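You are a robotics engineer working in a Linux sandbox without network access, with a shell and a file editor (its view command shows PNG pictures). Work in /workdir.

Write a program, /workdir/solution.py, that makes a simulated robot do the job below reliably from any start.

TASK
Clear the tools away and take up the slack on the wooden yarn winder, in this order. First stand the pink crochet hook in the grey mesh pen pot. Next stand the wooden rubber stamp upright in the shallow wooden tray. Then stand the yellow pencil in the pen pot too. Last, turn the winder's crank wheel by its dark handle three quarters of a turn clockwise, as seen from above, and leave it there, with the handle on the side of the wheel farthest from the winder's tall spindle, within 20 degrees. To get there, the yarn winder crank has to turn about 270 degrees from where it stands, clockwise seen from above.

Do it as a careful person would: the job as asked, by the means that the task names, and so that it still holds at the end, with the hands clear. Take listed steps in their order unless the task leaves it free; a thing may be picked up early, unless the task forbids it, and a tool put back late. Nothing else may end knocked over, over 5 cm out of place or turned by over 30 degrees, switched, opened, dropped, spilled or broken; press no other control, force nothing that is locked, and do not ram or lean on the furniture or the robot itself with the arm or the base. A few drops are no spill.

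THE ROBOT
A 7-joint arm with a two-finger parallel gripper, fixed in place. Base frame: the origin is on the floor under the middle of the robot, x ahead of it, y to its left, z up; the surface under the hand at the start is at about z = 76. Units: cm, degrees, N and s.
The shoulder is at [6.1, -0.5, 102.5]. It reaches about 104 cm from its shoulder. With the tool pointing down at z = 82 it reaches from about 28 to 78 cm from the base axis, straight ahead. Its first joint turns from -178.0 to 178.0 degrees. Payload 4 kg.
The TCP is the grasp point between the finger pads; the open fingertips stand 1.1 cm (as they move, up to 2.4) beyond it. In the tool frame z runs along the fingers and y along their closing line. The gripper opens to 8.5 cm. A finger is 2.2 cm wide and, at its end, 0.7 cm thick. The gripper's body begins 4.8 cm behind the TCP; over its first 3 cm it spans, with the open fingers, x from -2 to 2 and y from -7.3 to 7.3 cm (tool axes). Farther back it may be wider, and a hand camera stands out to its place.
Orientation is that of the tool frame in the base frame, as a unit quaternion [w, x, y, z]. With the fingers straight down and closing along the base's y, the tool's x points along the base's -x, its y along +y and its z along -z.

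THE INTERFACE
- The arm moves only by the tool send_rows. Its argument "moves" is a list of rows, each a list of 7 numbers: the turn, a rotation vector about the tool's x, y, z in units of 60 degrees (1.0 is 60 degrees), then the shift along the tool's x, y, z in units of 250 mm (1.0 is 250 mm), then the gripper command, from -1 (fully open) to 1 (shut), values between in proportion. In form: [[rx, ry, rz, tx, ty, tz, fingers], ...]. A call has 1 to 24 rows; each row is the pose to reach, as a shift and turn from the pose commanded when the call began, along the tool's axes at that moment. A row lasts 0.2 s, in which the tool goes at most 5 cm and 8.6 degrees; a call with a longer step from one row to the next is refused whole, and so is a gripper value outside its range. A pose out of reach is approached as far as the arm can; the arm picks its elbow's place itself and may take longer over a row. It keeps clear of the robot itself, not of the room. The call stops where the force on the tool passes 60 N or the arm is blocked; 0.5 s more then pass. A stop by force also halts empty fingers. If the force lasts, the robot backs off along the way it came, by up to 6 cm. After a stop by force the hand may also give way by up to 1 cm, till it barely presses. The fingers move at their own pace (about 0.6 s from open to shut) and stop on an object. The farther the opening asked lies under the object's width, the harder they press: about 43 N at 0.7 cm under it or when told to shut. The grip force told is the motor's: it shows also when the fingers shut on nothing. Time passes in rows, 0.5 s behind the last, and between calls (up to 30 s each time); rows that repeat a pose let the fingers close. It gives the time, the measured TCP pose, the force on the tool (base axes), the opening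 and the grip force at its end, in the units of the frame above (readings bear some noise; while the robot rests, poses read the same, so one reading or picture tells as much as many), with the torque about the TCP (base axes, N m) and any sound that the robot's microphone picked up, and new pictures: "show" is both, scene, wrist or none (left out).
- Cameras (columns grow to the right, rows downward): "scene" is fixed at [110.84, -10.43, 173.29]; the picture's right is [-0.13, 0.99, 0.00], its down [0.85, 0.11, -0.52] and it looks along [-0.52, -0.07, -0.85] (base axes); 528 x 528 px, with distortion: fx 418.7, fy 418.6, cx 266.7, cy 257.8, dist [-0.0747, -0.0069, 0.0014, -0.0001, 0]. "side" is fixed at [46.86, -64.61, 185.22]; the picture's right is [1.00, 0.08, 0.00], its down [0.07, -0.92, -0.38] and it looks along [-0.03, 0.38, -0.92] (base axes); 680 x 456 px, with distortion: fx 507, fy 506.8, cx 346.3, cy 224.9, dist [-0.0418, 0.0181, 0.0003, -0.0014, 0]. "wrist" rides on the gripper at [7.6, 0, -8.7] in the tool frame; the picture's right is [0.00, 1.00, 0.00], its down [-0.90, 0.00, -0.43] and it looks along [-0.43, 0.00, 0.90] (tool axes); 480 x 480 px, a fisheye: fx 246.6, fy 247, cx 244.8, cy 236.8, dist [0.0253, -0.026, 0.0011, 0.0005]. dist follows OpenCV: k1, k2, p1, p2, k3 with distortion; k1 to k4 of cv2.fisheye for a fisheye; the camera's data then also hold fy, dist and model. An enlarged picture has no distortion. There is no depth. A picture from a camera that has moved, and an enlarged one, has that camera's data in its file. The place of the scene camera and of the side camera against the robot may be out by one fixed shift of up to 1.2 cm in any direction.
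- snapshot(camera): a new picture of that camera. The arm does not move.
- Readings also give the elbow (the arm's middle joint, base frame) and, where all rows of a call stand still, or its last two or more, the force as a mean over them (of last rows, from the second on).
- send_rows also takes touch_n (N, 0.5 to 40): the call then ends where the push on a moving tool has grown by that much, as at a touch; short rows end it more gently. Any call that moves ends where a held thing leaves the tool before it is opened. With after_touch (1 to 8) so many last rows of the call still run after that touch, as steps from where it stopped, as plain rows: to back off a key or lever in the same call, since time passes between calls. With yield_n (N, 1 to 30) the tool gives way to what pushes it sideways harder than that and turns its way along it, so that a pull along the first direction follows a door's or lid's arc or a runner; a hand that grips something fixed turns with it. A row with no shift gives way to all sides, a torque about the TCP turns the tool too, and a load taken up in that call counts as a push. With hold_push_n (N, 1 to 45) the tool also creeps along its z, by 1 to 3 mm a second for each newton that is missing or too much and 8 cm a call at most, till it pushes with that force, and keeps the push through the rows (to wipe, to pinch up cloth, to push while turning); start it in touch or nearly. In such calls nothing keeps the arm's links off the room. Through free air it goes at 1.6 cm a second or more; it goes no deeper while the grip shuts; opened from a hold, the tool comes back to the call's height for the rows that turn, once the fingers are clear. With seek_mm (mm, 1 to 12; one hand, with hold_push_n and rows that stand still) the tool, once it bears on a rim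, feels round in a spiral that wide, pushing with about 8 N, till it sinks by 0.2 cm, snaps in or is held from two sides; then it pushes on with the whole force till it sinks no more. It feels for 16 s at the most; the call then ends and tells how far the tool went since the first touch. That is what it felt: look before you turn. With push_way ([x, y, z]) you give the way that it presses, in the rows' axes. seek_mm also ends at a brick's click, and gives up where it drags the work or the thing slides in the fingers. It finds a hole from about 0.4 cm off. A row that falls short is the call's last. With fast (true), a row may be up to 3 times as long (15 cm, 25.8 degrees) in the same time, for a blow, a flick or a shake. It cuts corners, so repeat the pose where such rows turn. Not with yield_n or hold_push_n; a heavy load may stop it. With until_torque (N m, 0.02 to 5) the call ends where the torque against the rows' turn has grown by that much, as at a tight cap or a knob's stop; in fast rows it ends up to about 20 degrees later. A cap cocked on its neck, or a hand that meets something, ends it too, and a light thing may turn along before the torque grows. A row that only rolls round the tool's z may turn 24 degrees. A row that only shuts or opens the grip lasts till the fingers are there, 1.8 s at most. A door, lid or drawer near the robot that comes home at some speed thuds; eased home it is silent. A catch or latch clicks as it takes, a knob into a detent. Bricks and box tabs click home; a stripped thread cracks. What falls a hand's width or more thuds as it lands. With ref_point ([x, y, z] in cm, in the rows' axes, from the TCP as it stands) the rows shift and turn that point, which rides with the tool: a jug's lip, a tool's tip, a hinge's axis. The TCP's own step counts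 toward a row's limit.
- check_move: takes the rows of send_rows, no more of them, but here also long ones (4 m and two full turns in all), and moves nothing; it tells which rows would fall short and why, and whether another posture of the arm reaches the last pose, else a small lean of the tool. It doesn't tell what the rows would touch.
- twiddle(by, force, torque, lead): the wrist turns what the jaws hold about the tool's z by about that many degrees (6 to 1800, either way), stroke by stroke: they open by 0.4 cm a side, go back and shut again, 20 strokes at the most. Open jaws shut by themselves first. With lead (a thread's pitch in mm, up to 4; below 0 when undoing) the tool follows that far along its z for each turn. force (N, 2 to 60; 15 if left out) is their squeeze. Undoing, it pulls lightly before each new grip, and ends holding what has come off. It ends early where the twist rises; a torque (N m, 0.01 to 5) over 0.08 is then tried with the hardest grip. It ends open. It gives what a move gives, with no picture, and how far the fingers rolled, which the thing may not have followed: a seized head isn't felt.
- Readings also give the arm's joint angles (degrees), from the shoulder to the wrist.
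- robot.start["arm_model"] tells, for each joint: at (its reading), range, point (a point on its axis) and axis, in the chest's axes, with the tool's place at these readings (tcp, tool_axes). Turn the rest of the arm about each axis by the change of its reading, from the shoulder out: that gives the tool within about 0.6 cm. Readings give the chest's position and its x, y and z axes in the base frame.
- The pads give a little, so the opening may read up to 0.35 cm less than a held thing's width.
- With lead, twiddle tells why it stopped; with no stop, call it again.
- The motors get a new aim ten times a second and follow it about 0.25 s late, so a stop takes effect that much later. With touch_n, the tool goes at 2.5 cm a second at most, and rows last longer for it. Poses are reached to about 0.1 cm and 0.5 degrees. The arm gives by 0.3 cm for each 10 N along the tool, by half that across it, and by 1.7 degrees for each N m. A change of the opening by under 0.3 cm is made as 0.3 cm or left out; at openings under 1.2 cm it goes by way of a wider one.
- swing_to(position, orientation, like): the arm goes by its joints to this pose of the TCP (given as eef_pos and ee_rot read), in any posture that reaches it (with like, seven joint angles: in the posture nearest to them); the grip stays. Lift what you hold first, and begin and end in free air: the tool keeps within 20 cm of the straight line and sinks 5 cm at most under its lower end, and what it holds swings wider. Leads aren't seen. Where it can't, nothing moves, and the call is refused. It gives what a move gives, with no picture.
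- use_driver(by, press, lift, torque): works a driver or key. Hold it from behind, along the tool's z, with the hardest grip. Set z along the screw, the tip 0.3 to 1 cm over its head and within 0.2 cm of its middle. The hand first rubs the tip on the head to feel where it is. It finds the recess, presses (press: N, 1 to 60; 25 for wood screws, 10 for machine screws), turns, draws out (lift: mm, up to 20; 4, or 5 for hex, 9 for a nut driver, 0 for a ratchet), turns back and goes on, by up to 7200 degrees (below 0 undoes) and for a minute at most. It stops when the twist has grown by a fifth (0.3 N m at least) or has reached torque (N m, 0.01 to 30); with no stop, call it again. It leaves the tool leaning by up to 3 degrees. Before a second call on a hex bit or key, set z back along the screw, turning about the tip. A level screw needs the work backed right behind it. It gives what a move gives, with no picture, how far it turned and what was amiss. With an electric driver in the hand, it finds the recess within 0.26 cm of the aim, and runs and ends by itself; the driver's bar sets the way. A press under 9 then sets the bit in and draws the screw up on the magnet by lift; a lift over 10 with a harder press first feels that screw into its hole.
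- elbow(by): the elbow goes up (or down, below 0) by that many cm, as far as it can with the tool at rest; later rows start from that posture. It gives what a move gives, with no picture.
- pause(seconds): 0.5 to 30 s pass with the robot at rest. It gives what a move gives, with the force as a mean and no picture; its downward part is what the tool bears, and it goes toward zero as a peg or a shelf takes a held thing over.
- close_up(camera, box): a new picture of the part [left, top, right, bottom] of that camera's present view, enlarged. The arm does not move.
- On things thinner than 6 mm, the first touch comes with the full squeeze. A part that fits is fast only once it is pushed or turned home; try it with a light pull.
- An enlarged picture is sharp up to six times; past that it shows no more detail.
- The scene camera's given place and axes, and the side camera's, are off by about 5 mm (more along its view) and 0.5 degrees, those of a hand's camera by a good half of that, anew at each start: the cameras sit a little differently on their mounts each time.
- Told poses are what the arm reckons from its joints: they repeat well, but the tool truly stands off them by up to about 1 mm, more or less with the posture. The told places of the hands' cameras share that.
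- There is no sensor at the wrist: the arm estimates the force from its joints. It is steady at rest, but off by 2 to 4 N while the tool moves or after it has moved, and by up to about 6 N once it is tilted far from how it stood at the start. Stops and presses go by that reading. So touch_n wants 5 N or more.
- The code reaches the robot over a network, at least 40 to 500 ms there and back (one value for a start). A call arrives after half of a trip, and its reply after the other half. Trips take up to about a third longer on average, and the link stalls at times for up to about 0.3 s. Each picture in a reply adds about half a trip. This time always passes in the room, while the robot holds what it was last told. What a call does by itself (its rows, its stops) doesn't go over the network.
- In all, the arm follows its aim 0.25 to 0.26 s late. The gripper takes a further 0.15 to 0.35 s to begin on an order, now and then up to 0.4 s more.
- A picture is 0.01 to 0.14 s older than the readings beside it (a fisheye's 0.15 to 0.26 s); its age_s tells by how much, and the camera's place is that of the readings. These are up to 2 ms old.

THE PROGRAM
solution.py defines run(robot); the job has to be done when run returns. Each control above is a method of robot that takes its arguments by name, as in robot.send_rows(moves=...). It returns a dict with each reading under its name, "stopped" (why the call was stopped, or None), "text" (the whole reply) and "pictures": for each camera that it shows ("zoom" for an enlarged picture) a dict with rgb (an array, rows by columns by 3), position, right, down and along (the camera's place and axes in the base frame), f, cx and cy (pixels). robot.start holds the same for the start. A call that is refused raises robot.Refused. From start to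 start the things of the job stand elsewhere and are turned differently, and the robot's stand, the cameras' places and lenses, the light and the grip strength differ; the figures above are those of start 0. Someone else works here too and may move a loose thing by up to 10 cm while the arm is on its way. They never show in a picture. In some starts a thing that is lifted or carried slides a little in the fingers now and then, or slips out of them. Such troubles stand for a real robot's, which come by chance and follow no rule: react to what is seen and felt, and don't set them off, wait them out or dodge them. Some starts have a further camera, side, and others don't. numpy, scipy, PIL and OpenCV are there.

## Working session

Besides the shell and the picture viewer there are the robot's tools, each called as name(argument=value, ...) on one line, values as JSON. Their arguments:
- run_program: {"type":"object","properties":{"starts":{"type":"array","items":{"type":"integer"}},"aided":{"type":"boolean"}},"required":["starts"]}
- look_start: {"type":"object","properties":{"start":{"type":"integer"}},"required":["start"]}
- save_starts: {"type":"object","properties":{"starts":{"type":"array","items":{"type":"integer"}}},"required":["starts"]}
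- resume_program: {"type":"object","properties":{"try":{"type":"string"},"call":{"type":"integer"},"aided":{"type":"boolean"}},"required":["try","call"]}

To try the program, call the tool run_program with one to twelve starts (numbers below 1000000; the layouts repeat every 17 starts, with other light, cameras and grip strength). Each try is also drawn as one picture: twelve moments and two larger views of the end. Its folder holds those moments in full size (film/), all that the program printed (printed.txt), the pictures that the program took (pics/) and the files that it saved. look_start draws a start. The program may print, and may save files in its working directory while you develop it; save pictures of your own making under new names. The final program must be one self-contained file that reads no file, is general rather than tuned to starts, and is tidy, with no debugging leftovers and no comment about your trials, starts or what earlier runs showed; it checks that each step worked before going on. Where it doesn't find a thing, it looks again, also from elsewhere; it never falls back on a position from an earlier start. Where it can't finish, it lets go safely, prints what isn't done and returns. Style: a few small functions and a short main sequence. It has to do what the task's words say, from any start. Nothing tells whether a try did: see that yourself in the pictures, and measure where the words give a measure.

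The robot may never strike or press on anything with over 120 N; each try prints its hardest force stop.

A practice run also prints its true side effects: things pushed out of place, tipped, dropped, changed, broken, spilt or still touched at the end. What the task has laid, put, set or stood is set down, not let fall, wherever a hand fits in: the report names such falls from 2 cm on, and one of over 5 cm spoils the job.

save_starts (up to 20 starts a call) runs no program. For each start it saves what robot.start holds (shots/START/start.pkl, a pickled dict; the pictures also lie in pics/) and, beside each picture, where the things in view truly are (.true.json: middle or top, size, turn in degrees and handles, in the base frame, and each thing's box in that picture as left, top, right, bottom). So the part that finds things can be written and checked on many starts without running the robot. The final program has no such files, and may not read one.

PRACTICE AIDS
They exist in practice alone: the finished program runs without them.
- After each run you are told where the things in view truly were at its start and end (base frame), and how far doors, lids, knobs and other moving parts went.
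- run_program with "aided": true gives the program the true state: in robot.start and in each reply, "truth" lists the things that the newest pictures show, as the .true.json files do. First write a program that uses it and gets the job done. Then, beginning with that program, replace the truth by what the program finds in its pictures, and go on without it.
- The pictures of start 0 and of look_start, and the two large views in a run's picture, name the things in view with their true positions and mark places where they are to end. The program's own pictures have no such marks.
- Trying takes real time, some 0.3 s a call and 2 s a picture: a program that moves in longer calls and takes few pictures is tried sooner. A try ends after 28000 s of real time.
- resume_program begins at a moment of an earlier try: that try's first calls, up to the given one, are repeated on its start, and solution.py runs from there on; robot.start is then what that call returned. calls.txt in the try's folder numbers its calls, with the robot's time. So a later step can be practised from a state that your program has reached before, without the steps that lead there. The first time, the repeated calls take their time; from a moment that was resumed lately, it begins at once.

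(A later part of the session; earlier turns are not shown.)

run_program(starts=[3403,3405,3408,3411,3412,3414], aided=true)

```text
start 3403: the program ran to its end; ended at 340 s after 143 calls; force stops 0; side effects: none; picture: runs/018_start3403/film.png
truly, at the start (base frame, cm): crochet hook middle [4.1, -37.2, 76.3], turned -115.0 degrees; pot top [33.8, -42.3, 76.4], turned 51.0 degrees; rubber stamp middle [36.1, -73.7, 79.8], turned -121.0 degrees; wooden tray top [61.5, -47.3, 76.3], turned 170.0 degrees; pencil middle [20.7, -35.7, 76.4], turned -54.0 degrees; yarn winder crank middle [4.5, -72.1, 79.4], turned to 0.0 degrees (shut 0.0, open 360.0); ink pad middle [5.0, -56.5, 76.8], turned 180.0 degrees
truly, at the end (base frame, cm): crochet hook middle [33.2, -43.1, 82.7], turned -128.0 degrees; pot top [33.8, -42.3, 76.4], turned 51.0 degrees; rubber stamp middle [61.7, -47.2, 80.2], turned -84.0 degrees; wooden tray top [61.5, -47.3, 76.3], turned 170.0 degrees; pencil middle [32.1, -42.9, 83.6], turned 54.0 degrees; yarn winder crank middle [4.1, -72.5, 79.4], turned to 266.9 degrees (shut 0.0, open 360.0); yarn winder spindle middle [16.5, -72.5, 83.0], turned to 800.8 degrees (shut 0.0, open 360.0); loose yarn middle [25.9, -66.9, 79.4]; ink pad middle [5.0, -56.5, 76.8], turned 180.0 degrees; index card middle [19.5, -52.5, 76.1], turned -177.0 degrees; box lid middle [27.5, -86.5, 83.1], turned -176.0 degrees; gift box middle [27.5, -86.5, 80.1], turned -176.0 degrees; desk lamp middle [19.4, -99.5, 98.8], turned 105.0 degrees; desk lamp switch middle [11.3, -96.9, 78.2], slid to -0.0 (shut 0.0, open 0.2); pen pot middle [33.8, -42.3, 80.9], turned 51.0 degrees; kitchen scale tare button middle [39.5, -88.9, 77.9],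 slid to -0.0 (shut 0.0, open 0.2)
truly, parts that move: yarn winder crank turns from 0 (shut) to 360 (open) degrees: 0 at the start, -2.4 to 266.9 on the way, 266.9 at the end; yarn winder spindle turns from 0 (shut) to 360 (open) degrees: 0 at the start, -7.1 to 800.8 on the way, 800.8 at the end; desk lamp switch slides from 0 (shut) to 2 (open) mm: -0 at the start, -0 to -0 on the way, -0 at the end; kitchen scale tare button slides from 0 (shut) to 2 (open) mm: -0 at the start, -0 to -0 on the way, -0 at the end; cream second upper arch turns from 0 (shut) to 180 (open) degrees: 168 at the start, 168 to 168 on the way, 168 at the end; cream second lower arch turns from 0 (shut) to 180 (open) degrees: 168 at the start, 168 to 168 on the way, 168 at the end
Done.

start 3405: the program ran to its end; ended at 571 s after 255 calls; force stops 0; side effects: pot was pushed out of place; picture: runs/018_start3405/film.png
truly, at the start (base frame, cm): crochet hook middle [43.6, 30.7, 76.3], turned 10.0 degrees; pot top [61.3, 34.7, 76.4], turned -11.0 degrees; rubber stamp middle [69.9, 24.5, 80.0], turned -145.0 degrees; wooden tray top [46.8, 64.9, 76.3], turned 50.0 degrees; pencil middle [40.0, 17.2, 76.4], turned -42.0 degrees; yarn winder crank middle [82.1, 4.5, 79.4], turned to 0.0 degrees (shut 0.0, open 360.0); index card middle [62.5, 19.5, 76.1], turned -87.0 degrees; pen pot middle [61.3, 34.7, 80.9], turned -11.0 degrees; ink pad middle [66.5, 5.0, 76.8], turned -90.0 degrees; loose yarn middle [75.7, 32.9, 77.3]
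truly, at the end (base frame, cm): crochet hook middle [72.6, 8.5, 77.2], turned 66.0 degrees; pot top [53.9, 41.3, 76.4], turned 55.0 degrees; rubber stamp middle [44.2, 61.9, 80.2], turned -115.0 degrees; wooden tray top [46.8, 64.9, 76.3], turned 50.0 degrees; pencil middle [76.1, 9.4, 76.4], turned 76.0 degrees; yarn winder crank middle [82.1, 4.5, 79.4], turned to 0.0 degrees (shut 0.0, open 360.0); yarn winder spindle middle [82.5, 16.5, 83.0], turned to 0.0 degrees (shut 0.0, open 360.0); ink pad middle [66.3, 4.7, 76.8], turned -91.0 degrees; index card middle [62.5, 19.5, 76.1], turned -87.0 degrees; loose yarn middle [75.7, 32.9, 77.3]; box lid middle [96.5, 27.5, 83.1], turned -86.0 degrees; gift box middle [96.5, 27.5, 80.1], turned -86.0 degrees; pen pot middle [53.9, 41.3, 80.9], turned 55.0 degrees; desk lamp middle [109.5, 19.4, 98.8], turned -165.0 degrees; desk lamp switch middle [106.9, 11.2, 78.2], slid to -0.0 (shut 0.0, open 0.2)
truly, parts that move: yarn winder crank turns from 0 (shut) to 360 (open) degrees: 0 at the start, 0 to 0 on the way, 0 at the end; yarn winder spindle turns from 0 (shut) to 360 (open) degrees: 0 at the start, 0 to 0 on the way, 0 at the end; kitchen scale tare button slides from 0 (shut) to 2 (open) mm: -0 at the start, -0 to -0 on the way, -0 at the end; desk lamp switch slides from 0 (shut) to 2 (open) mm: -0 at the start, -0 to -0 on the way, -0 at the end; cream second upper arch turns from 0 (shut) to 180 (open) degrees: 168 at the start, 168 to 168 on the way, 168 at the end; cream second lower arch turns from 0 (shut) to 180 (open) degrees: 168 at the start, 168 to 168 on the way, 168 at the end
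there is no safe way to move the pencil
there is no safe way to move the pencil
there is no safe way to move the pencil
there is no safe way to move the pencil
there is no safe way to move the pencil
there is no safe way to move the pencil
there is no safe way to move the pencil
there is no safe way to move the pencil
there is no safe way to move the pencil
there is no safe way to move the pencil
there is no safe way to move the pencil
Not done: stand the pencil in the pen pot; turn the crank

start 3408: the program ran to its end; ended at 307 s after 145 calls; force stops 0; side effects: none; picture: runs/018_start3408/film.png
truly, at the start (base frame, cm): crochet hook middle [34.9, -29.7, 76.3], turned -171.0 degrees; pot top [48.8, -6.8, 76.4], turned 54.0 degrees; rubber stamp middle [68.5, -34.8, 79.9], turned 149.0 degrees; wooden tray top [76.7, 7.4, 76.3], turned 16.0 degrees; pencil middle [44.2, -13.6, 76.4], turned -57.0 degrees; yarn winder crank middle [61.2, -54.8, 79.4], turned to 0.0 degrees (shut 0.0, open 360.0); pen pot middle [48.8, -6.8, 80.9], turned 54.0 degrees; wooden tray middle [76.7, 7.4, 77.5], turned 16.0 degrees
truly, at the end (base frame, cm): crochet hook middle [48.7, -7.7, 82.6], turned 97.0 degrees; pot top [48.8, -6.8, 76.4], turned 54.0 degrees; rubber stamp middle [76.7, 7.8, 80.2], turned -165.0 degrees; wooden tray top [76.7, 7.4, 76.3], turned 16.0 degrees; pencil middle [48.2, -5.0, 83.7], turned 74.0 degrees; yarn winder crank middle [61.2, -55.4, 79.4], turned to 273.3 degrees (shut 0.0, open 360.0); yarn winder spindle middle [70.0, -46.7, 83.0], turned to 819.8 degrees (shut 0.0, open 360.0); ink pad middle [50.5, -43.5, 76.8], turned -135.0 degrees; loose yarn middle [72.6, -36.2, 79.4]; index card middle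 [58.0, -30.4, 76.1], turned -132.0 degrees; box lid middle [87.7, -48.8, 83.1], turned -131.0 degrees; gift box middle [87.7, -48.8, 80.1], turned -131.0 degrees; desk lamp middle [91.2, -63.7, 98.8], turned 150.0 degrees; desk lamp switch middle [83.5, -67.6, 78.2], slid to -0.0 (shut 0.0, open 0.2); pen pot middle [48.8, -6.8, 80.9], turned 54.0 degrees
truly, parts that move: yarn winder crank turns from 0 (shut) to 360 (open) degrees: 0 at the start, -1.6 to 273.3 on the way, 273.3 at the end; yarn winder spindle turns from 0 (shut) to 360 (open) degrees: 0 at the start, -4.7 to 819.8 on the way, 819.8 at the end; desk lamp switch slides from 0 (shut) to 2 (open) mm: -0 at the start, -0 to -0 on the way, -0 at the end; cream second upper arch turns from 0 (shut) to 180 (open) degrees: 168 at the start, 168 to 168 on the way, 168 at the end; cream second lower arch turns from 0 (shut) to 180 (open) degrees: 168 at the start, 168 to 168 on the way, 168 at the end; kitchen scale tare button slides from 0 (shut) to 2 (open) mm: -0 at the start, -0 to -0 on the way, -0 at the end
Done.

start 3411: the program ran to its end; ended at 374 s after 168 calls; force stops 0; side effects: none; picture: runs/018_start3411/film.png
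truly, at the start (base frame, cm): crochet hook middle [49.3, -7.0, 76.3], turned -3.0 degrees; pot top [37.0, 18.3, 76.4], turned 125.0 degrees; rubber stamp middle [70.2, 3.8, 79.9], turned 52.0 degrees; wooden tray top [46.5, 55.0, 76.3], turned -109.0 degrees; pencil middle [45.9, -11.6, 76.4], turned -170.0 degrees; yarn winder crank middle [82.1, -15.5, 79.4], turned to 0.0 degrees (shut 0.0, open 360.0); ink pad middle [66.5, -15.0, 76.8], turned -90.0 degrees
truly, at the end (base frame, cm): crochet hook middle [36.1, 19.1, 82.7], turned 117.0 degrees; pot top [37.0, 18.3, 76.4], turned 125.0 degrees; rubber stamp middle [46.4, 55.1, 80.2], turned 119.0 degrees; wooden tray top [46.5, 55.0, 76.3], turned -109.0 degrees; pencil middle [37.9, 16.9, 83.6], turned -67.0 degrees; yarn winder crank middle [82.5, -16.0, 79.4], turned to 268.2 degrees (shut 0.0, open 360.0); yarn winder spindle middle [82.5, -3.5, 83.0], turned to 804.7 degrees (shut 0.0, open 360.0); loose yarn middle [76.9, 5.9, 79.4]; ink pad middle [66.5, -15.0, 76.8], turned -90.0 degrees; index card middle [62.5, -0.5, 76.1], turned -87.0 degrees; box lid middle [96.5, 7.5, 83.1], turned -86.0 degrees; gift box middle [96.5, 7.5, 80.1], turned -86.0 degrees; desk lamp middle [109.5, -0.6, 98.8], turned -165.0 degrees; desk lamp switch middle [106.9, -8.8, 78.2], slid to -0.0 (shut 0.0, open 0.2); kitchen scale tare button middle [98.9, 19.5, 77.9], slid to -0.0 (shut 0.0, open 0.2)
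truly, parts that move: yarn winder crank turns from 0 (shut) to 360 (open) degrees: 0 at the start, -1 to 268.2 on the way, 268.2 at the end; yarn winder spindle turns from 0 (shut) to 360 (open) degrees: 0 at the start, -3.1 to 804.7 on the way, 804.7 at the end; kitchen scale tare button slides from 0 (shut) to 2 (open) mm: -0 at the start, -0 to -0 on the way, -0 at the end; desk lamp switch slides from 0 (shut) to 2 (open) mm: -0 at the start, -0 to -0 on the way, -0 at the end; cream second upper arch turns from 0 (shut) to 180 (open) degrees: 168 at the start, 168 to 168 on the way, 168 at the end; cream second lower arch turns from 0 (shut) to 180 (open) degrees: 168 at the start, 168 to 168 on the way, 168 at the end
the pencil slipped out
Done.

start 3412: the program ran to its end; ended at 864 s after 464 calls; force stops 0; side effects: gift box was pushed out of place; gift box lid was pushed out of place; picture: runs/018_start3412/film.png
truly, at the start (base frame, cm): crochet hook middle [35.6, 28.4, 76.3], turned -15.0 degrees; pot top [42.4, 40.3, 76.4], turned 20.0 degrees; rubber stamp middle [82.1, 10.2, 79.8], turned 126.0 degrees; wooden tray top [33.7, 69.1, 76.3], turned -36.0 degrees; pencil middle [30.0, 18.0, 76.4], turned -160.0 degrees; yarn winder crank middle [72.1, 4.5, 79.4], turned to 0.0 degrees (shut 0.0, open 360.0); pen pot middle [42.4, 40.3, 80.9], turned 20.0 degrees; index card middle [52.5, 19.5, 76.1], turned -87.0 degrees; loose yarn middle [65.7, 32.9, 77.3]; yarn winder spindle middle [72.5, 16.5, 83.0], turned to 0.0 degrees (shut 0.0, open 360.0); ink pad middle [56.5, 5.0, 76.8], turned -90.0 degrees; box lid middle [86.5, 27.5, 83.1], turned -86.0 degrees; gift box middle [86.5, 27.5, 80.1], turned -86.0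 degrees
truly, at the end (base frame, cm): crochet hook middle [42.4, 41.1, 82.5], turned -68.0 degrees; pot top [42.5, 40.2, 76.4], turned 19.0 degrees; rubber stamp middle [33.6, 68.9, 80.2], turned -169.0 degrees; wooden tray top [33.7, 69.1, 76.3], turned -36.0 degrees; pencil middle [42.8, 42.1, 83.7], turned 118.0 degrees; yarn winder crank middle [72.5, 4.1, 79.4], turned to 264.2 degrees (shut 0.0, open 360.0); yarn winder spindle middle [72.5, 16.5, 83.0], turned to 792.6 degrees (shut 0.0, open 360.0); loose yarn middle [66.9, 25.9, 79.3]; ink pad middle [56.4, 4.8, 76.8], turned -91.0 degrees; index card middle [52.5, 19.5, 76.1], turned -87.0 degrees; box lid middle [90.6, 30.8, 83.1], turned -91.0 degrees; desk lamp middle [99.5, 19.4, 98.8], turned -165.0 degrees; gift box middle [90.6, 30.7, 80.1], turned -90.0 degrees; desk lamp switch middle [96.9, 11.2, 78.2], slid to -0.0 (shut 0.0, open 0.2); pen pot middle [42.5, 40.2, 80.9], turned 19.0 degrees; kitchen scale tare button middle [88.9, 39.5, 77.9], slid to -0.0 (shut 0.0, open 0.2)
truly, parts that move: yarn winder crank turns from 0 (shut) to 360 (open) degrees: 0 at the start, 0 to 264.2 on the way, 264.2 at the end; yarn winder spindle turns from 0 (shut) to 360 (open) degrees: 0 at the start, 0 to 792.6 on the way, 792.6 at the end; desk lamp switch slides from 0 (shut) to 2 (open) mm: -0 at the start, -0 to -0 on the way, -0 at the end; kitchen scale tare button slides from 0 (shut) to 2 (open) mm: -0 at the start, -0 to -0 on the way, -0 at the end; cream second upper arch turns from 0 (shut) to 180 (open) degrees: 168 at the start, 168 to 168 on the way, 168 at the end; cream second lower arch turns from 0 (shut) to 180 (open) degrees: 168 at the start, 168 to 168 on the way, 168 at the end
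the pen pot is not where it was
the pen pot is not where it was
the pen pot is not where it was
the pen pot is not where it was
the pencil slipped out
the pencil slipped out
the pencil slipped out
Done.

start 3414: the program ran to its end; ended at 418 s after 167 calls; force stops 0; side effects: none; picture: runs/018_start3414/film.png
truly, at the start (base frame, cm): crochet hook middle [50.4, -10.6, 76.3], turned -48.0 degrees; pot top [75.6, -10.8, 76.4], turned -89.0 degrees; rubber stamp middle [66.7, -40.1, 77.4], turned -19.0 degrees; wooden tray top [83.5, 22.3, 76.3], turned -2.0 degrees; pencil middle [37.6, -20.8, 76.4], turned -73.0 degrees; yarn winder crank middle [61.2, -54.8, 79.4], turned to 0.0 degrees (shut 0.0, open 360.0); ink pad middle [50.5, -43.5, 76.8], turned -135.0 degrees; index card middle [58.0, -30.4, 76.1], turned -132.0 degrees; yarn winder spindle middle [70.0, -46.7, 83.0], turned to 0.0 degrees (shut 0.0, open 360.0)
truly, at the end (base frame, cm): crochet hook middle [76.2, -11.8, 82.7], turned -55.0 degrees; pot top [75.6, -10.8, 76.4], turned -89.0 degrees; rubber stamp middle [83.6, 23.4, 80.2], turned 170.0 degrees; wooden tray top [83.5, 22.3, 76.3], turned -2.0 degrees; pencil middle [75.7, -12.7, 83.7], turned -53.0 degrees; yarn winder crank middle [61.2, -55.5, 79.4], turned to 266.3 degrees (shut 0.0, open 360.0); yarn winder spindle middle [70.0, -46.7, 83.0], turned to 798.9 degrees (shut 0.0, open 360.0); ink pad middle [50.5, -43.5, 76.8], turned -135.0 degrees; loose yarn middle [72.7, -36.1, 79.4]; index card middle [58.0, -30.4, 76.1], turned -132.0 degrees; box lid middle [87.7, -48.8, 83.1], turned -131.0 degrees; gift box middle [87.7, -48.8, 80.1], turned -131.0 degrees; desk lamp middle [91.2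, -63.7, 98.8], turned 150.0 degrees; desk lamp switch middle [83.5, -67.6, 78.2], slid to -0.0 (shut 0.0, open 0.2); pen pot middle [75.6, -10.8, 80.9], turned -89.0 degrees
truly, parts that move: yarn winder crank turns from 0 (shut) to 360 (open) degrees: 0 at the start, -1.9 to 266.3 on the way, 266.3 at the end; yarn winder spindle turns from 0 (shut) to 360 (open) degrees: 0 at the start, -5.7 to 798.9 on the way, 798.9 at the end; desk lamp switch slides from 0 (shut) to 2 (open) mm: -0 at the start, -0 to -0 on the way, -0 at the end; cream second upper arch turns from 0 (shut) to 180 (open) degrees: 168 at the start, 168 to 168 on the way, 168 at the end; cream second lower arch turns from 0 (shut) to 180 (open) degrees: 168 at the start, 168 to 168 on the way, 168 at the end; kitchen scale tare button slides from 0 (shut) to 2 (open) mm: -0 at the start, -0 to -0 on the way, -0 at the end
Done.
```

```bash
cd /workdir && grep -h "no side" runs/018*/log.txt; python3 dev/summ.py 018_start3405 018_start3412 | sed 's/crank [-0-9.]* //g; s/[0-9]*:grip 1\.[89][0-9]* [0-9.]*N //g; s/note there is no safe way to move the pencil//g' | cut -c1-1500; echo; grep "search\|track\|note\|plan\|standing" runs/018_start3405/log.txt | head -42 | cut -c1-170
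```

```text
      note no side, blind False
      note no side, blind True
      note no side, blind False
      note no side, blind False
      note no side, blind True
      note no side, blind False
== runs/018_start3405
note no side, blind True :search yarn winder none (0.0s) :search tray none (0.0s) :search pen pot none (0.1s) :search gift box none (0.0s) :search crochet hook none (0.1s :search pencil none (0.1s) :search rubber stamp none (0.1s :search yarn winder none (0.0s) 2:see yarn winder 0.09 err[-18.25   2.75] 5:see yarn winder 0.10 err[-16.43   3.32] 8:see yarn winder 0.21 err[-14.44  -9.91] 12:see yarn winder 0.31 err[-37.27  45.22] 15:see yarn winder 0.31 err[-48.01  58.94] 18:see yarn winder 0.58 err[-0.07 16.86] 21:search pen pot none (0.1s) 25:see pen pot 0.44 err[  2.07 -30.07] 28:see pen pot 0.51 err[  7.66 -29.79] 28:search crochet hook none (0.1s 32:search crochet hook none (0.0s 36:search crochet hook none (0.0s 39:search crochet hook none (0.0s 56:grip 0.59 34.6N 59:hand[0.1 0.2 0. ] 24 [81.2, 86.0] 68:MOVED crochet hook [70.8, 4.6, 83.6] -> [72.4 8.8 77.2] 58.0 89 DOWN
 71:see pen pot 0.40 err[  8.89 -30.17] 74:search tray none (0.0s) 78:see tray 0.11 err[ 19.77 -43.94] 82:see tray 0.02 err[ -0.87 -57.47] 85:search tray none (0.0s) 88:see tray 0.05 err[ 12.48 -41.49] 92:see tray 0.46 err[-5.16 -5.58] 98:see tray 0.28 err[ 35.09 -52.93] 101:see tray 0.25 err[ 38.55 -65.8 ] 104:search tray none (0.0s) 107:see tray 0.39 err[ 35.4  -51.13] 110:see tray 0.32 err[ 35.65 -52.91] 116:search rubber stamp none (0.1s 120:see rubber stamp 0.38 err[-3.5  -1.62] 132:grip 2.81 36.3N 133:MOVED pot_top [61.4, 34.7, 76.4] -> [53.9 41.3 76.4] 55.0 None 133:hand[-0.1  0.  -0.2] 3 [80.0, 87.9] DOWN
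 144:see pen pot 0.41 err[ 16.45 -36.47] 144:search pencil none (0.1s) 151:see pencil 0.48 err[ 0.44 -0.35] 161:grip 0.76 35.2N 164:hand[ 0.6 -0.   0.2] 36 [81.2, 88.5] 172:MOVED crochet hook [72.4, 8.8, 77.2] -> [72.4 8.5 77.2] 58.0 89 172:hand[ 0.6 -0.3 -0. ] 68 [76.4, 92.7] 173:MOVED pencil [72.4, 5.8, 84.6] -> [76. 9.4 76.4] 76.0 55 DOWN
 177:see pen pot 0.40 err[ 16.69 -36.77]  186:see pen pot 0.40 err[ 29.28 -50.31] 189:see pen pot 0.47 err[ 33.32 -58.46] 189:search pen pot none (0.1s) 193:see pen pot 0.35 err[  8.93 -33.89] 196:see pen pot 0.43 err[  9.94 -35.71]  202:see pen pot 0.44 err[ 10.26 -36.1 ]  208:see pen pot 0.44 err[ 10.31 -36.3 ]  214:see pen pot 0.44 err[ 10.28 -36.24]  220:see pen pot 0.43 err[ 10.47 -36.21]  226:see pen pot 0.44 err[ 10.42 -36.28]  232:see pen pot 0.44 err[ 10.31 -36.35]  238:see pen pot 0.43 err[ 10.28 -36.34]  244:see pen pot 0.44 err[ 10.31 -36.27]  250:see pen pot 0.44 err[ 10.38 -36.27]  note Not done: stand the pencil in the pen pot; turn the crank
== runs/018_start3412
note no side, blind True :search yarn winder none (0.0s) :search tray none (0.0s) :search pen pot none (0.1s) :search gift box none (0.0s) :search crochet hook none (0.0s :search pencil none (0.1s) :search rubber stamp none (0.0s :search yarn winder none (0.0s) 2:see yarn winder 0.32 err[-5.34 17.24] 8:search pen pot none (0.1s) 12:see pen pot 0.42 err[ 15.32 -35.6 ] 16:see pen pot 0.53 err[ 17.7  -35.21] 16:search crochet hook none (0.1s 20:see crochet hook 0.07 err[ 4.39 -4.5 ] 23:see crochet hook 0.12 err[ 20.37 -24.53] 27:search crochet hook none (0.0s 44:grip 0.6 23.5N 47:hand[-0.5  0.1  0.2] 42 [80.2, 86.4] 55:hand[-0.3  0.2 -0.2] 69 [76.4, 90.8] 56:MOVED crochet hook [60.7, 5.0, 83.6] -> [61.9 9. 77.1] 73.0 5 DOWN
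 59:see pen pot 0.42 err[ 31.   -50.65] 63:see pen pot 0.58 err[ 39.25 -59.06] 63:search pen pot none (0.1s) 67:see pen pot 0.43 err[ 10.93 -36.74] 70:see pen pot 0.41 err[ 11.77 -35.49] 83:grip 0.89 24.9N 86:hand[-0.9  0.2 -0.7] 31 [88.1, 90.8] note the pen pot is not where it was  91:hand[-0.6  0.2 -1.2] 1 [90.8, 91.5] DOWN
 97:see pen pot 0.41 err[ 26.68 -49.15] 100:see pen pot 0.53 err[ 36.45 -58.14] 100:search pen pot none (0.1s) 104:see pen pot 0.42 err[ 11.02 -36.57] 107:see pen pot 0.35 err[ 10.02 -35.51] 120:grip 0.91 25.0N 123:hand[-0.7  0.1 -0.8] 87 [88.4, 103.6] note the pen pot is not where it was  127:hand[-0.5  0.2 -1.1] 1 [76.8, 77.6] DOWN
 131:see pen pot 0.41 err[ 11.74 -35.26] 144:grip 0.91 24.6N 147:hand[-0.3  0.2 -1. ] 83 [88.2, 103.4] note the pen pot is not where it was  DOWN
 156:see pen pot 0.41 err[ 26.76 -49.04] 159:see pen pot 0.52 err[ 36.51 -57.93] 159:search pen pot none (0.1s) 163:see pen pot 0.40 err[ 11.2  -36.69] 176:grip 0.91 24.6N 179:hand[-0.6  0.3 -0.8] 32 [88.1, 90.0] note the pen pot is not where it was  183:hand[-0.5  0.2 -1.2] 34 [89.3, 90.8] 184:hand[-0.6  0.2 -0.8] 5 [88.7, 90.6] DOWN
 190:see pen pot 0.41 err[ 26.41 -49.89] 193:see pen pot 0.52 err[ 36.33 -58.55] 193:search pen pot none (0.1s) 197:see pen pot 0.40 err[ 24.11 -53.21] 200:see pen pot 0.52 err[ 34.82 -60.64] 203:see pen pot 0.44 err[ 21.8  -64.25] 206:see pen pot 0.52 err[ 33.38 -67.89] 210:see pen pot 0.35 err[ 16.05 -73.91] 214:see pen pot 0.41 err[ 10.52 -33.16] 217:see pen pot 0.35 err[ 16.89 -34.94] 236:grip 0.6 23.1N 239:hand[-0.3  0.2 -1. ] 68 [88.9, 103.2] 247:MOVED crochet hook [42.2, 40.6, 83.8] -> [42.3 41.2 82.5] -67.0 54 DOWN
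 253:search tray none (0.0s) 257:see tray 0.23 err[ 32.61 -49.62] 260:see tray 0.29 err[ 43.14 -49.11] 263:see tray 0.23 err[ 33.89 -64.55] 270:search rubber stamp none (0.0s 274:see rubber stamp 0.15 err[-55.84   9.28] 277:see rubber stamp 0.16 err[-48.4    6.81] 281:see rubber stamp 0.14 err[-47.84   0.84] 285:see rubber stamp 0.22 err[-44.84  47.73] 288:see rubber stamp 0.25 err[-61.66  57.35] 291:see rubber stamp 0.20 err[-36.89  42.76] 306:grip 2.83 24.6N 307:hand[-0.1 -0.1 -0.2] 6 [79.5, 87.7] DOWN
 316:see rubber stamp 0.48 err[-0.19  0.15] 319:search pencil none (0.1s) 323:see pencil 0.40 err[-0.56  0.21] 337:grip 0.77 24.6N 340:grip 0.0 20.2N 340:STOP z85.2 stopped in row 5: the held thing left the tool; the commanded pose is  340:hand[-3.3  0.8  5.5] 8 [76.0, 76.8] note the pencil slipped out 357:grip 0.77 24.9N 360:hand[-0.5  0.2 -0.3] 46 [81.1, 92.1] 361:grip 0.0 20.2N 361:STOP z93.0 stopped in row 7: the held thing left the tool; the commanded pose is  361:hand[-2.6  6.  10.1] 54 [75.8, 76.9] note the pencil slipped out 367:see pencil 0.49 err[0.65 1.06] 378:grip 0.77 24.4N 381:grip 0.0 20.2N 381:STOP z85.5 stopped in row 7: the held thing left the tool; the commanded pose is  381:hand[-0.3 -0.6  6.8] 0 [76.0, 76.8] note the pencil slipped out 397:grip 0.77 24.4N 400:hand[0.3 0.1 0.1] 70 [90.2, 106.6] 408:MOVED pencil [43.1, 41.9, 84.5] -> [42.8 42.1 83.7] 118.0 63 DOWN
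 426:F12 note Done.

      note no side, blind True
     search yarn winder none (0.0s)
     search tray none (0.0s)
     search pen pot none (0.1s)
     search gift box none (0.0s)
     search crochet hook none (0.1s)
     search pencil none (0.1s)
     search rubber stamp none (0.1s)
     search yarn winder none (0.0s)
     search yarn winder 0.09 [64.25  7.25 76.  ] yaw -28 up 1.0 err [-18.25   2.75] (3.4s)
     search yarn winder 0.10 [66.07  7.82 76.  ] yaw 72 up 1.0 err [-16.43   3.32] (3.1s)
     search yarn winder 0.21 [68.06 -5.41 76.  ] yaw 26 up 1.0 err [-14.44  -9.91] (2.5s)
     search yarn winder 0.31 [45.23 49.72 76.  ] yaw 109 up 1.0 err [-37.27  45.22] (3.0s)
     search yarn winder 0.31 [34.49 63.44 76.  ] yaw -38 up 1.0 err [-48.01  58.94] (2.9s)
     search yarn winder 0.58 [82.43 21.36 76.  ] yaw -89 up 1.0 err [-0.07 16.86] (2.5s)
     search yarn winder 0.74 [82.5   4.51 76.  ] yaw 90 up 1.0 err [0.   0.01] (1.2s)
     search pen pot none (0.1s)
     search pen pot 0.44 [63.37  4.63 76.  ] yaw 2 up 1.0 err [  2.07 -30.07] (1.1s)
     search pen pot 0.51 [68.96  4.91 76.  ] yaw 13 up 1.0 err [  7.66 -29.79] (0.6s)
     find_standing crochet hook 1 0.09 [65.93  4.78 84.02] err [ 22.33 -25.92] (1.0s)
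     search crochet hook none (0.1s)
     search crochet hook none (0.0s)
     search crochet hook none (0.0s)
     search crochet hook none (0.0s)
     search crochet hook 0.78 [43.29 30.53 76.3 ] yaw 11 up 1.0 err [-0.31 -0.17] (2.4s)
     search crochet hook 0.80 [43.4  30.66 76.3 ] yaw 11 up 1.0 err [-0.2  -0.04] (1.9s)
     plan [48.23 31.59 78.64] head 158 lean 25 roll 0 w 0.75 cost 0.00 q [ 25.  56. -18.  50.   3.  98. 152.] -> [69.15  5.24 88.98] head -124 lean -45 roll 0 cost 0.00 q
     track crochet hook 0.82 moved 0.3 err [ 0.07 -0.05] (0.1s)
     track crochet hook 0.68 moved 0.0 err [ 0.11 -0.05] (0.1s)
     track pen pot 0.41 moved 1.7 err [  8.97 -30.81] (0.2s)
     track pen pot 0.35 moved 0.4 err [  8.9  -31.21] (0.3s)
     search pen pot 0.40 [70.29  4.53 76.  ] yaw 2 up 1.0 err [  8.89 -30.17] (1.0s)
     find_standing crochet hook 1 0.71 [71.72  6.67 83.7 ] err [-0.68 -2.13] (1.0s)
     find_standing crochet hook 2 0.67 [70.54  5.7  82.74] err [-1.86 -3.1 ] (2.6s)
     search tray none (0.0s)
     search tray 0.11 [66.57 20.96 76.  ] yaw 173 up 1.0 err [ 19.77 -43.94] (1.6s)
     search tray 0.02 [45.93  7.43 76.  ] yaw 97 up 1.0 err [ -0.87 -57.47] (1.4s)
     search tray none (0.0s)
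     search tray 0.05 [59.28 23.41 76.  ] yaw 157 up 1.0 err [ 12.48 -41.49] (2.4s)
     search tray 0.46 [41.64 59.32 76.  ] yaw 110 up 1.0 err [-5.16 -5.58] (2.7s)
     search tray 0.75 [46.43 64.85 76.  ] yaw 50 up 1.0 err [-0.37 -0.05] (1.6s)
     search tray 0.28 [81.89 11.97 76.  ] yaw 68 up 1.0 err [ 35.09 -52.93] (1.8s)
```

View /workdir/runs/018_start3405/film.png

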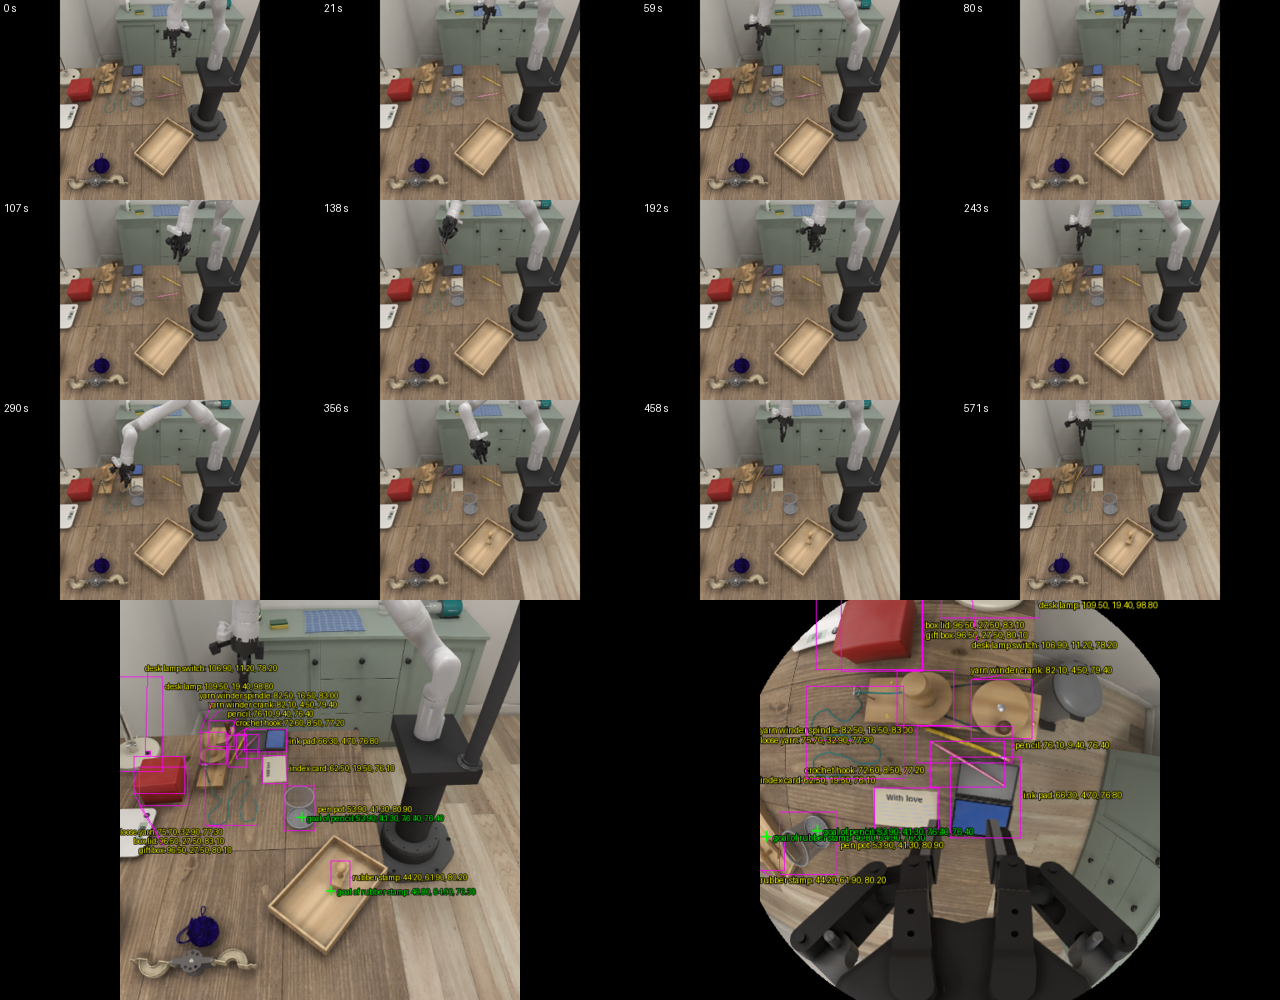

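```bash
cd /workdir; ls; ls dev runs; wc -l dev/*.py; cat dev/build.sh; cat dev/base.py
```

```text
dev
dev_v1
dev_v2
pics
runs
shots
solution.py
start0
dev:
a.png
base.py
build.sh
cam.py
colstat.py
debug.py
exp1.py
featview.py
final.py
job.py
lib.py
m_arm.py
m_scene0.png
m_scene1.png
m_side0.png
m_side1.png
m_wrist0.png
m_wrist1.png
mont.py
pk.py
res.py
runpics.py
see.py
summ.py
t1.py
t2.py
t_drop.py
t_edge.py
t_held.py
t_plan.py
t_pot.py
t_see.py
t_tum.py
t_why.py
t_why2.py
truth.py

runs:
003_start14
003_start9
004_start9
005_start9
006_start9
007_start9
008_start0
008_start2
008_start4
008_start9
009_start0
009_start9
010_start1
010_start14
010_start2
010_start3
010_start4
010_start5
011_start10
011_start11
011_start14
011_start6
011_start7
011_start8
012_start10
012_start12
012_start13
012_start15
012_start16
012_start6
013_start102
013_start205
013_start308
013_start411
013_start514
013_start617
013_start720
013_start823
014_start308
015_start1029
015_start1132
015_start1235
015_start1338
015_start1441
015_start1544
015_start1647
015_start1750
015_start926
016_start1700
016_start1701
016_start1702
016_start1703
016_start1704
016_start1705
017_start1706
017_start1707
017_start1708
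017_start1709
017_start1710
017_start1711
017_start1712
017_start1713
017_start1714
017_start1715
017_start1716
018_start3403
018_start3405
018_start3408
018_start3411
018_start3412
018_start3414
   196 dev/base.py
    36 dev/cam.py
    28 dev/colstat.py
   102 dev/debug.py
    61 dev/exp1.py
    12 dev/featview.py
   921 dev/final.py
   448 dev/job.py
     1 dev/lib.py
    30 dev/m_arm.py
    10 dev/mont.py
    11 dev/pk.py
     3 dev/res.py
    12 dev/runpics.py
   277 dev/see.py
    27 dev/summ.py
    13 dev/t1.py
    15 dev/t2.py
    29 dev/t_drop.py
    21 dev/t_edge.py
    36 dev/t_held.py
    49 dev/t_plan.py
    22 dev/t_pot.py
    20 dev/t_see.py
    10 dev/t_tum.py
    17 dev/t_why.py
    15 dev/t_why2.py
    14 dev/truth.py
  2436 total
#!/bin/bash
cd /workdir; cat dev/base.py dev/see.py dev/job.py > dev/final.py
if [ "$1" = final ]; then cp dev/final.py solution.py; else (cat dev/final.py; echo "FORCE = ${1:-0}"; cat dev/debug.py) > solution.py; fi
python3 -c "import solution"
"""Stands the crochet hook and the pencil in the pen pot and the stamp in the tray, then turns the winder's crank.

Lengths are in cm and angles in degrees; a pose is a 4 x 4 matrix in the base frame.
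"""
import collections
import contextlib
import heapq
import itertools

import cv2
import numpy as np
from scipy.interpolate import RegularGridInterpolator, interp1d
from scipy.ndimage import map_coordinates, maximum_filter
from scipy.optimize import minimize
from scipy.spatial import ConvexHull, cKDTree
from scipy.spatial.transform import Rotation, Slerp

TABLE = 76.0
FULL_OPENING = 8.5
LIFT = 12.0
CRANK = 3.6
CRANK_LAG = 7.0


class Trouble(Exception):
    """A step did not work out."""


# ---------------------------------------------------------------- geometry

def shift(x=0.0, y=0.0, z=0.0):
    pose = np.eye(4)
    pose[:3, 3] = x, y, z
    return pose


def turn(axes, *angles):
    pose = np.eye(4)
    pose[:3, :3] = Rotation.from_euler(axes, angles, degrees=True).as_matrix().reshape(3, 3)
    return pose


def about(pose, rotation):
    """The pose turned about its own origin."""
    return shift(*pose[:3, 3]) @ rotation @ shift(*-pose[:3, 3]) @ pose


def apply(pose, points):
    return np.asarray(points, float) @ pose[:3, :3].T + pose[:3, 3]


def upright(pose):
    return pose[2, 2] > 0.9


def azimuth(vector):
    return np.degrees(np.arctan2(vector[1], vector[0]))


def wrap(angle):
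    return (angle + 180) % 360 - 180


def ramp(values, none, full):
    return np.clip((values - none) / (full - none), 0, 1)


def hand_pose(point, heading, lean, roll=0, at=(0, 0, 0)):
    """The hand with its spot `at` on `point`, its camera towards `heading` and its fingers leaning that way."""
    return shift(*point) @ turn("ZYX", heading, -lean, 180 + roll) @ shift(*-np.array(at, float))


def bearings(pose, at, twist):
    """A hand pose as azimuth, radius and height of its spot `at`, its twist (the turn nearest `twist`) and its tilt."""
    point = apply(pose, at)
    axes = (turn("Z", -azimuth(point)) @ pose)[:3, :3]
    tilt = Rotation.align_vectors([axes[:, 2]], [[0, 0, -1]])[0]
    twist += wrap(azimuth(tilt.inv().apply(axes[:, 0])) - twist)
    return np.array([azimuth(point), np.hypot(*point[:2]), point[2], twist, *tilt.as_rotvec()])


def from_bearings(at, yaw, radius, height, twist, *tilt):
    pose = shift(radius, 0, height)
    pose[:3, :3] = Rotation.from_rotvec(tilt).as_matrix()
    return turn("Z", yaw) @ pose @ hand_pose((0, 0, 0), twist, 0, at=at)


def box(x, y, z, step=0.5):
    """Points on the faces of a box with the given spans."""
    grid = np.meshgrid(*[np.linspace(a, b, int((b - a) / step) + 2) for a, b in (x, y, z)], indexing="ij")
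    points = np.stack(grid, -1)
    return np.vstack([np.take(points, [0, -1], axis).reshape(-1, 3) for axis in range(3)])


def lathe(profile, x=0.0, y=0.0, step=0.5):
    """Points on an upright round shape with the given (radius, height) profile."""
    rings = np.vstack([np.linspace(a, b, int(np.hypot(*np.subtract(b, a)) / step) + 2)
                       for a, b in zip(profile, profile[1:])])
    around = np.linspace(0, 2 * np.pi, max(12, int(2 * np.pi * rings[:, 0].max() / step)), endpoint=False)
    return np.vstack([np.c_[x + r * np.cos(around), y + r * np.sin(around), 0 * around + z] for r, z in rings])


def gripper_parts(opening):
    """The convex parts of the gripper in the tool frame: pads, links, knuckles and palm."""
    pad = opening / 2
    finger = [box((-1.1, 1.1), (pad, pad + 0.75), (-1.4, 2.4)), box((-0.9, 0.9), (pad, pad + 1.5), (-1.4, 1), 1),
              box((-1.4, 1.4), (pad, pad + 3), (-4.5, -1.4), 1), box((-2, 2), (2, pad / 2 + 5.4), (-9, -4.5), 1)]
    return finger + [part * [1, -1, 1] for part in finger] + [lathe([(0, -4.8), (2, -4.8), (3.8, -9.8)], step=1.5)]


def hand_points(opening):
    """The outline of the gripper, its cameras and the wrist in the tool frame."""
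    return np.vstack(gripper_parts(opening) + [box((-5.3, 9.7), (-1.7, 1.7), (-12, -8), 1),
                                               box((0, 7.7), (-4.5, 4.5), (-16.5, -13), 1.5),
                                               lathe([(3.8, -9.8), (3.8, -24), (6, -27), (6, -35)], step=1.5)])


# ---------------------------------------------------------------- the arm

class Arm:
    def __init__(self, robot):
        self.robot, self.now, self.opening = robot, robot.start, FULL_OPENING
        model = robot.start["arm_model"]
        joints = np.array(model["point"] + [model["tcp"]]) + robot.start["chest position"]
        self.shoulder = np.append(joints[0, :2], joints[1, 2])
        self.links = np.linalg.norm(np.diff(joints[[1, 3, 5, 7]], axis=0), axis=1)
        self.limits = np.array(model["range"])
        self.limits[4], self.limits[5, 0] = (-110, 110), 0

    @property
    def pose(self):
        pose = shift(*self.now["eef_pos"])
        pose[:3, :3] = Rotation.from_quat(self.now["ee_rot"], scalar_first=True).as_matrix()
        return pose

    def postures(self, poses):
        """Joint angles [posture, pose, joint] for several places of the elbow, with the wrist bent downward."""
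        upper, fore, hand = self.links
        wrist = poses[:, :3, 3] - hand * poses[:, :3, 2] - self.shoulder
        span = np.linalg.norm(wrist, axis=1)
        bend = np.arccos(np.clip((span ** 2 - upper ** 2 - fore ** 2) / (2 * upper * fore), -1, 1))
        pitch = np.arccos(wrist[:, 2] / span) - np.arctan2(fore * np.sin(bend), upper + fore * np.cos(bend))
        upright = Rotation.from_euler("ZY", np.c_[np.arctan2(wrist[:, 1], wrist[:, 0]), pitch])
        tool = Rotation.from_matrix(poses[:, :3, :3]) * Rotation.from_euler("Z", np.pi)
        found = []
        for swivel in np.radians([0.1, 15, -15, 30, -30]):
            arm = Rotation.from_rotvec(swivel * wrist / span[:, None]) * upright
            root = arm.as_euler("ZYZ", degrees=True) * [1, 1, -1]
            root = np.where(np.abs(root[:, 2:]) > 110, root * [1, -1, 1] + [180, 0, 180], root)
            end = ((arm * Rotation.from_euler("Y", bend[:, None])).inv() * tool).as_euler("ZYZ", degrees=True)
            found.append(wrap(np.c_[root, np.degrees(bend), end * [-1, 1, -1]]))
        return np.array(found)

    def ease(self, paths):
        """For each path of poses, the joint angles to begin it with and its strain: near 0 if easy, 2 at a limit."""
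        joints = self.postures(paths.reshape(-1, 4, 4)).reshape(-1, *paths.shape[:2], 7)
        room = np.minimum(joints - self.limits[:, 0], self.limits[:, 1] - joints).min(axis=(2, 3))
        jump = np.abs(np.diff(joints, axis=2, prepend=joints[:, :, :1])).max(axis=(2, 3))
        travel = np.abs(joints[:, :, 0] - self.now["joint angles"]).max(axis=2)
        strain = np.exp((10 - room) / 8) + (jump / 60) ** 4 + (travel + np.abs(joints[:, :, 0, 2])) / 1000
        strain += 10 * (room < 3)
        return joints[strain.argmin(axis=0), np.arange(len(paths)), 0], strain.min(axis=0)

    def move(self, *poses, pace=3.5, **options):
        """Goes through the poses at `pace` cm a row; tells why it stopped early, if it did."""
        poses = np.array([self.pose, *poses])
        points, turns = poses[:, :3, 3], Rotation.from_matrix(poses[:, :3, :3])
        effort = np.maximum(np.linalg.norm(np.diff(points, axis=0), axis=1) / pace,
                            np.degrees((turns[:-1].inv() * turns[1:]).magnitude()) / 7)
        times = np.append(0, np.cumsum(effort + 1e-6))
        ticks = np.linspace(0, times[-1], int(times[-1]) + 2)[1:]
        for some in np.array_split(ticks, np.ceil(len(ticks) / 24)):
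            back, aims = np.linalg.inv(self.pose), interp1d(times, points, axis=0)(some)
            twists = Rotation.from_matrix(back[:3, :3]) * Slerp(times, turns)(some)
            rows = np.c_[twists.as_rotvec(degrees=True) / 60, apply(back, aims) / 25,
                         np.full(len(some), 1 - 2 * self.opening / FULL_OPENING)]
            self.now = self.robot.send_rows(moves=rows.tolist(), **options)
            if self.now["stopped"]:
                return self.now["stopped"]
            askew = (twists[-1].inv() * Rotation.from_matrix((back @ self.pose)[:3, :3])).magnitude()
            if np.linalg.norm(aims[-1] - self.now["eef_pos"]) > 1.2 or askew > 0.06:
                return "the arm fell short"
        return None

    def swing(self, goal, joints):
        """Goes to the goal in the posture nearest these joint angles, if the robot finds a way."""
        quaternion = Rotation.from_matrix(goal[:3, :3]).as_quat(scalar_first=True)
        with contextlib.suppress(self.robot.Refused):
            self.now = self.robot.swing_to(position=goal[:3, 3].tolist(), orientation=quaternion.tolist(),
                                           like=joints.tolist())

    def grip(self, opening):
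        """Drives the fingers to the opening; tells how wide they then are."""
        self.opening = min(opening, FULL_OPENING)
        self.now = self.robot.send_rows(moves=[[0] * 6 + [1 - 2 * self.opening / FULL_OPENING]] * 2)
        return self.now["grip_width"]
```

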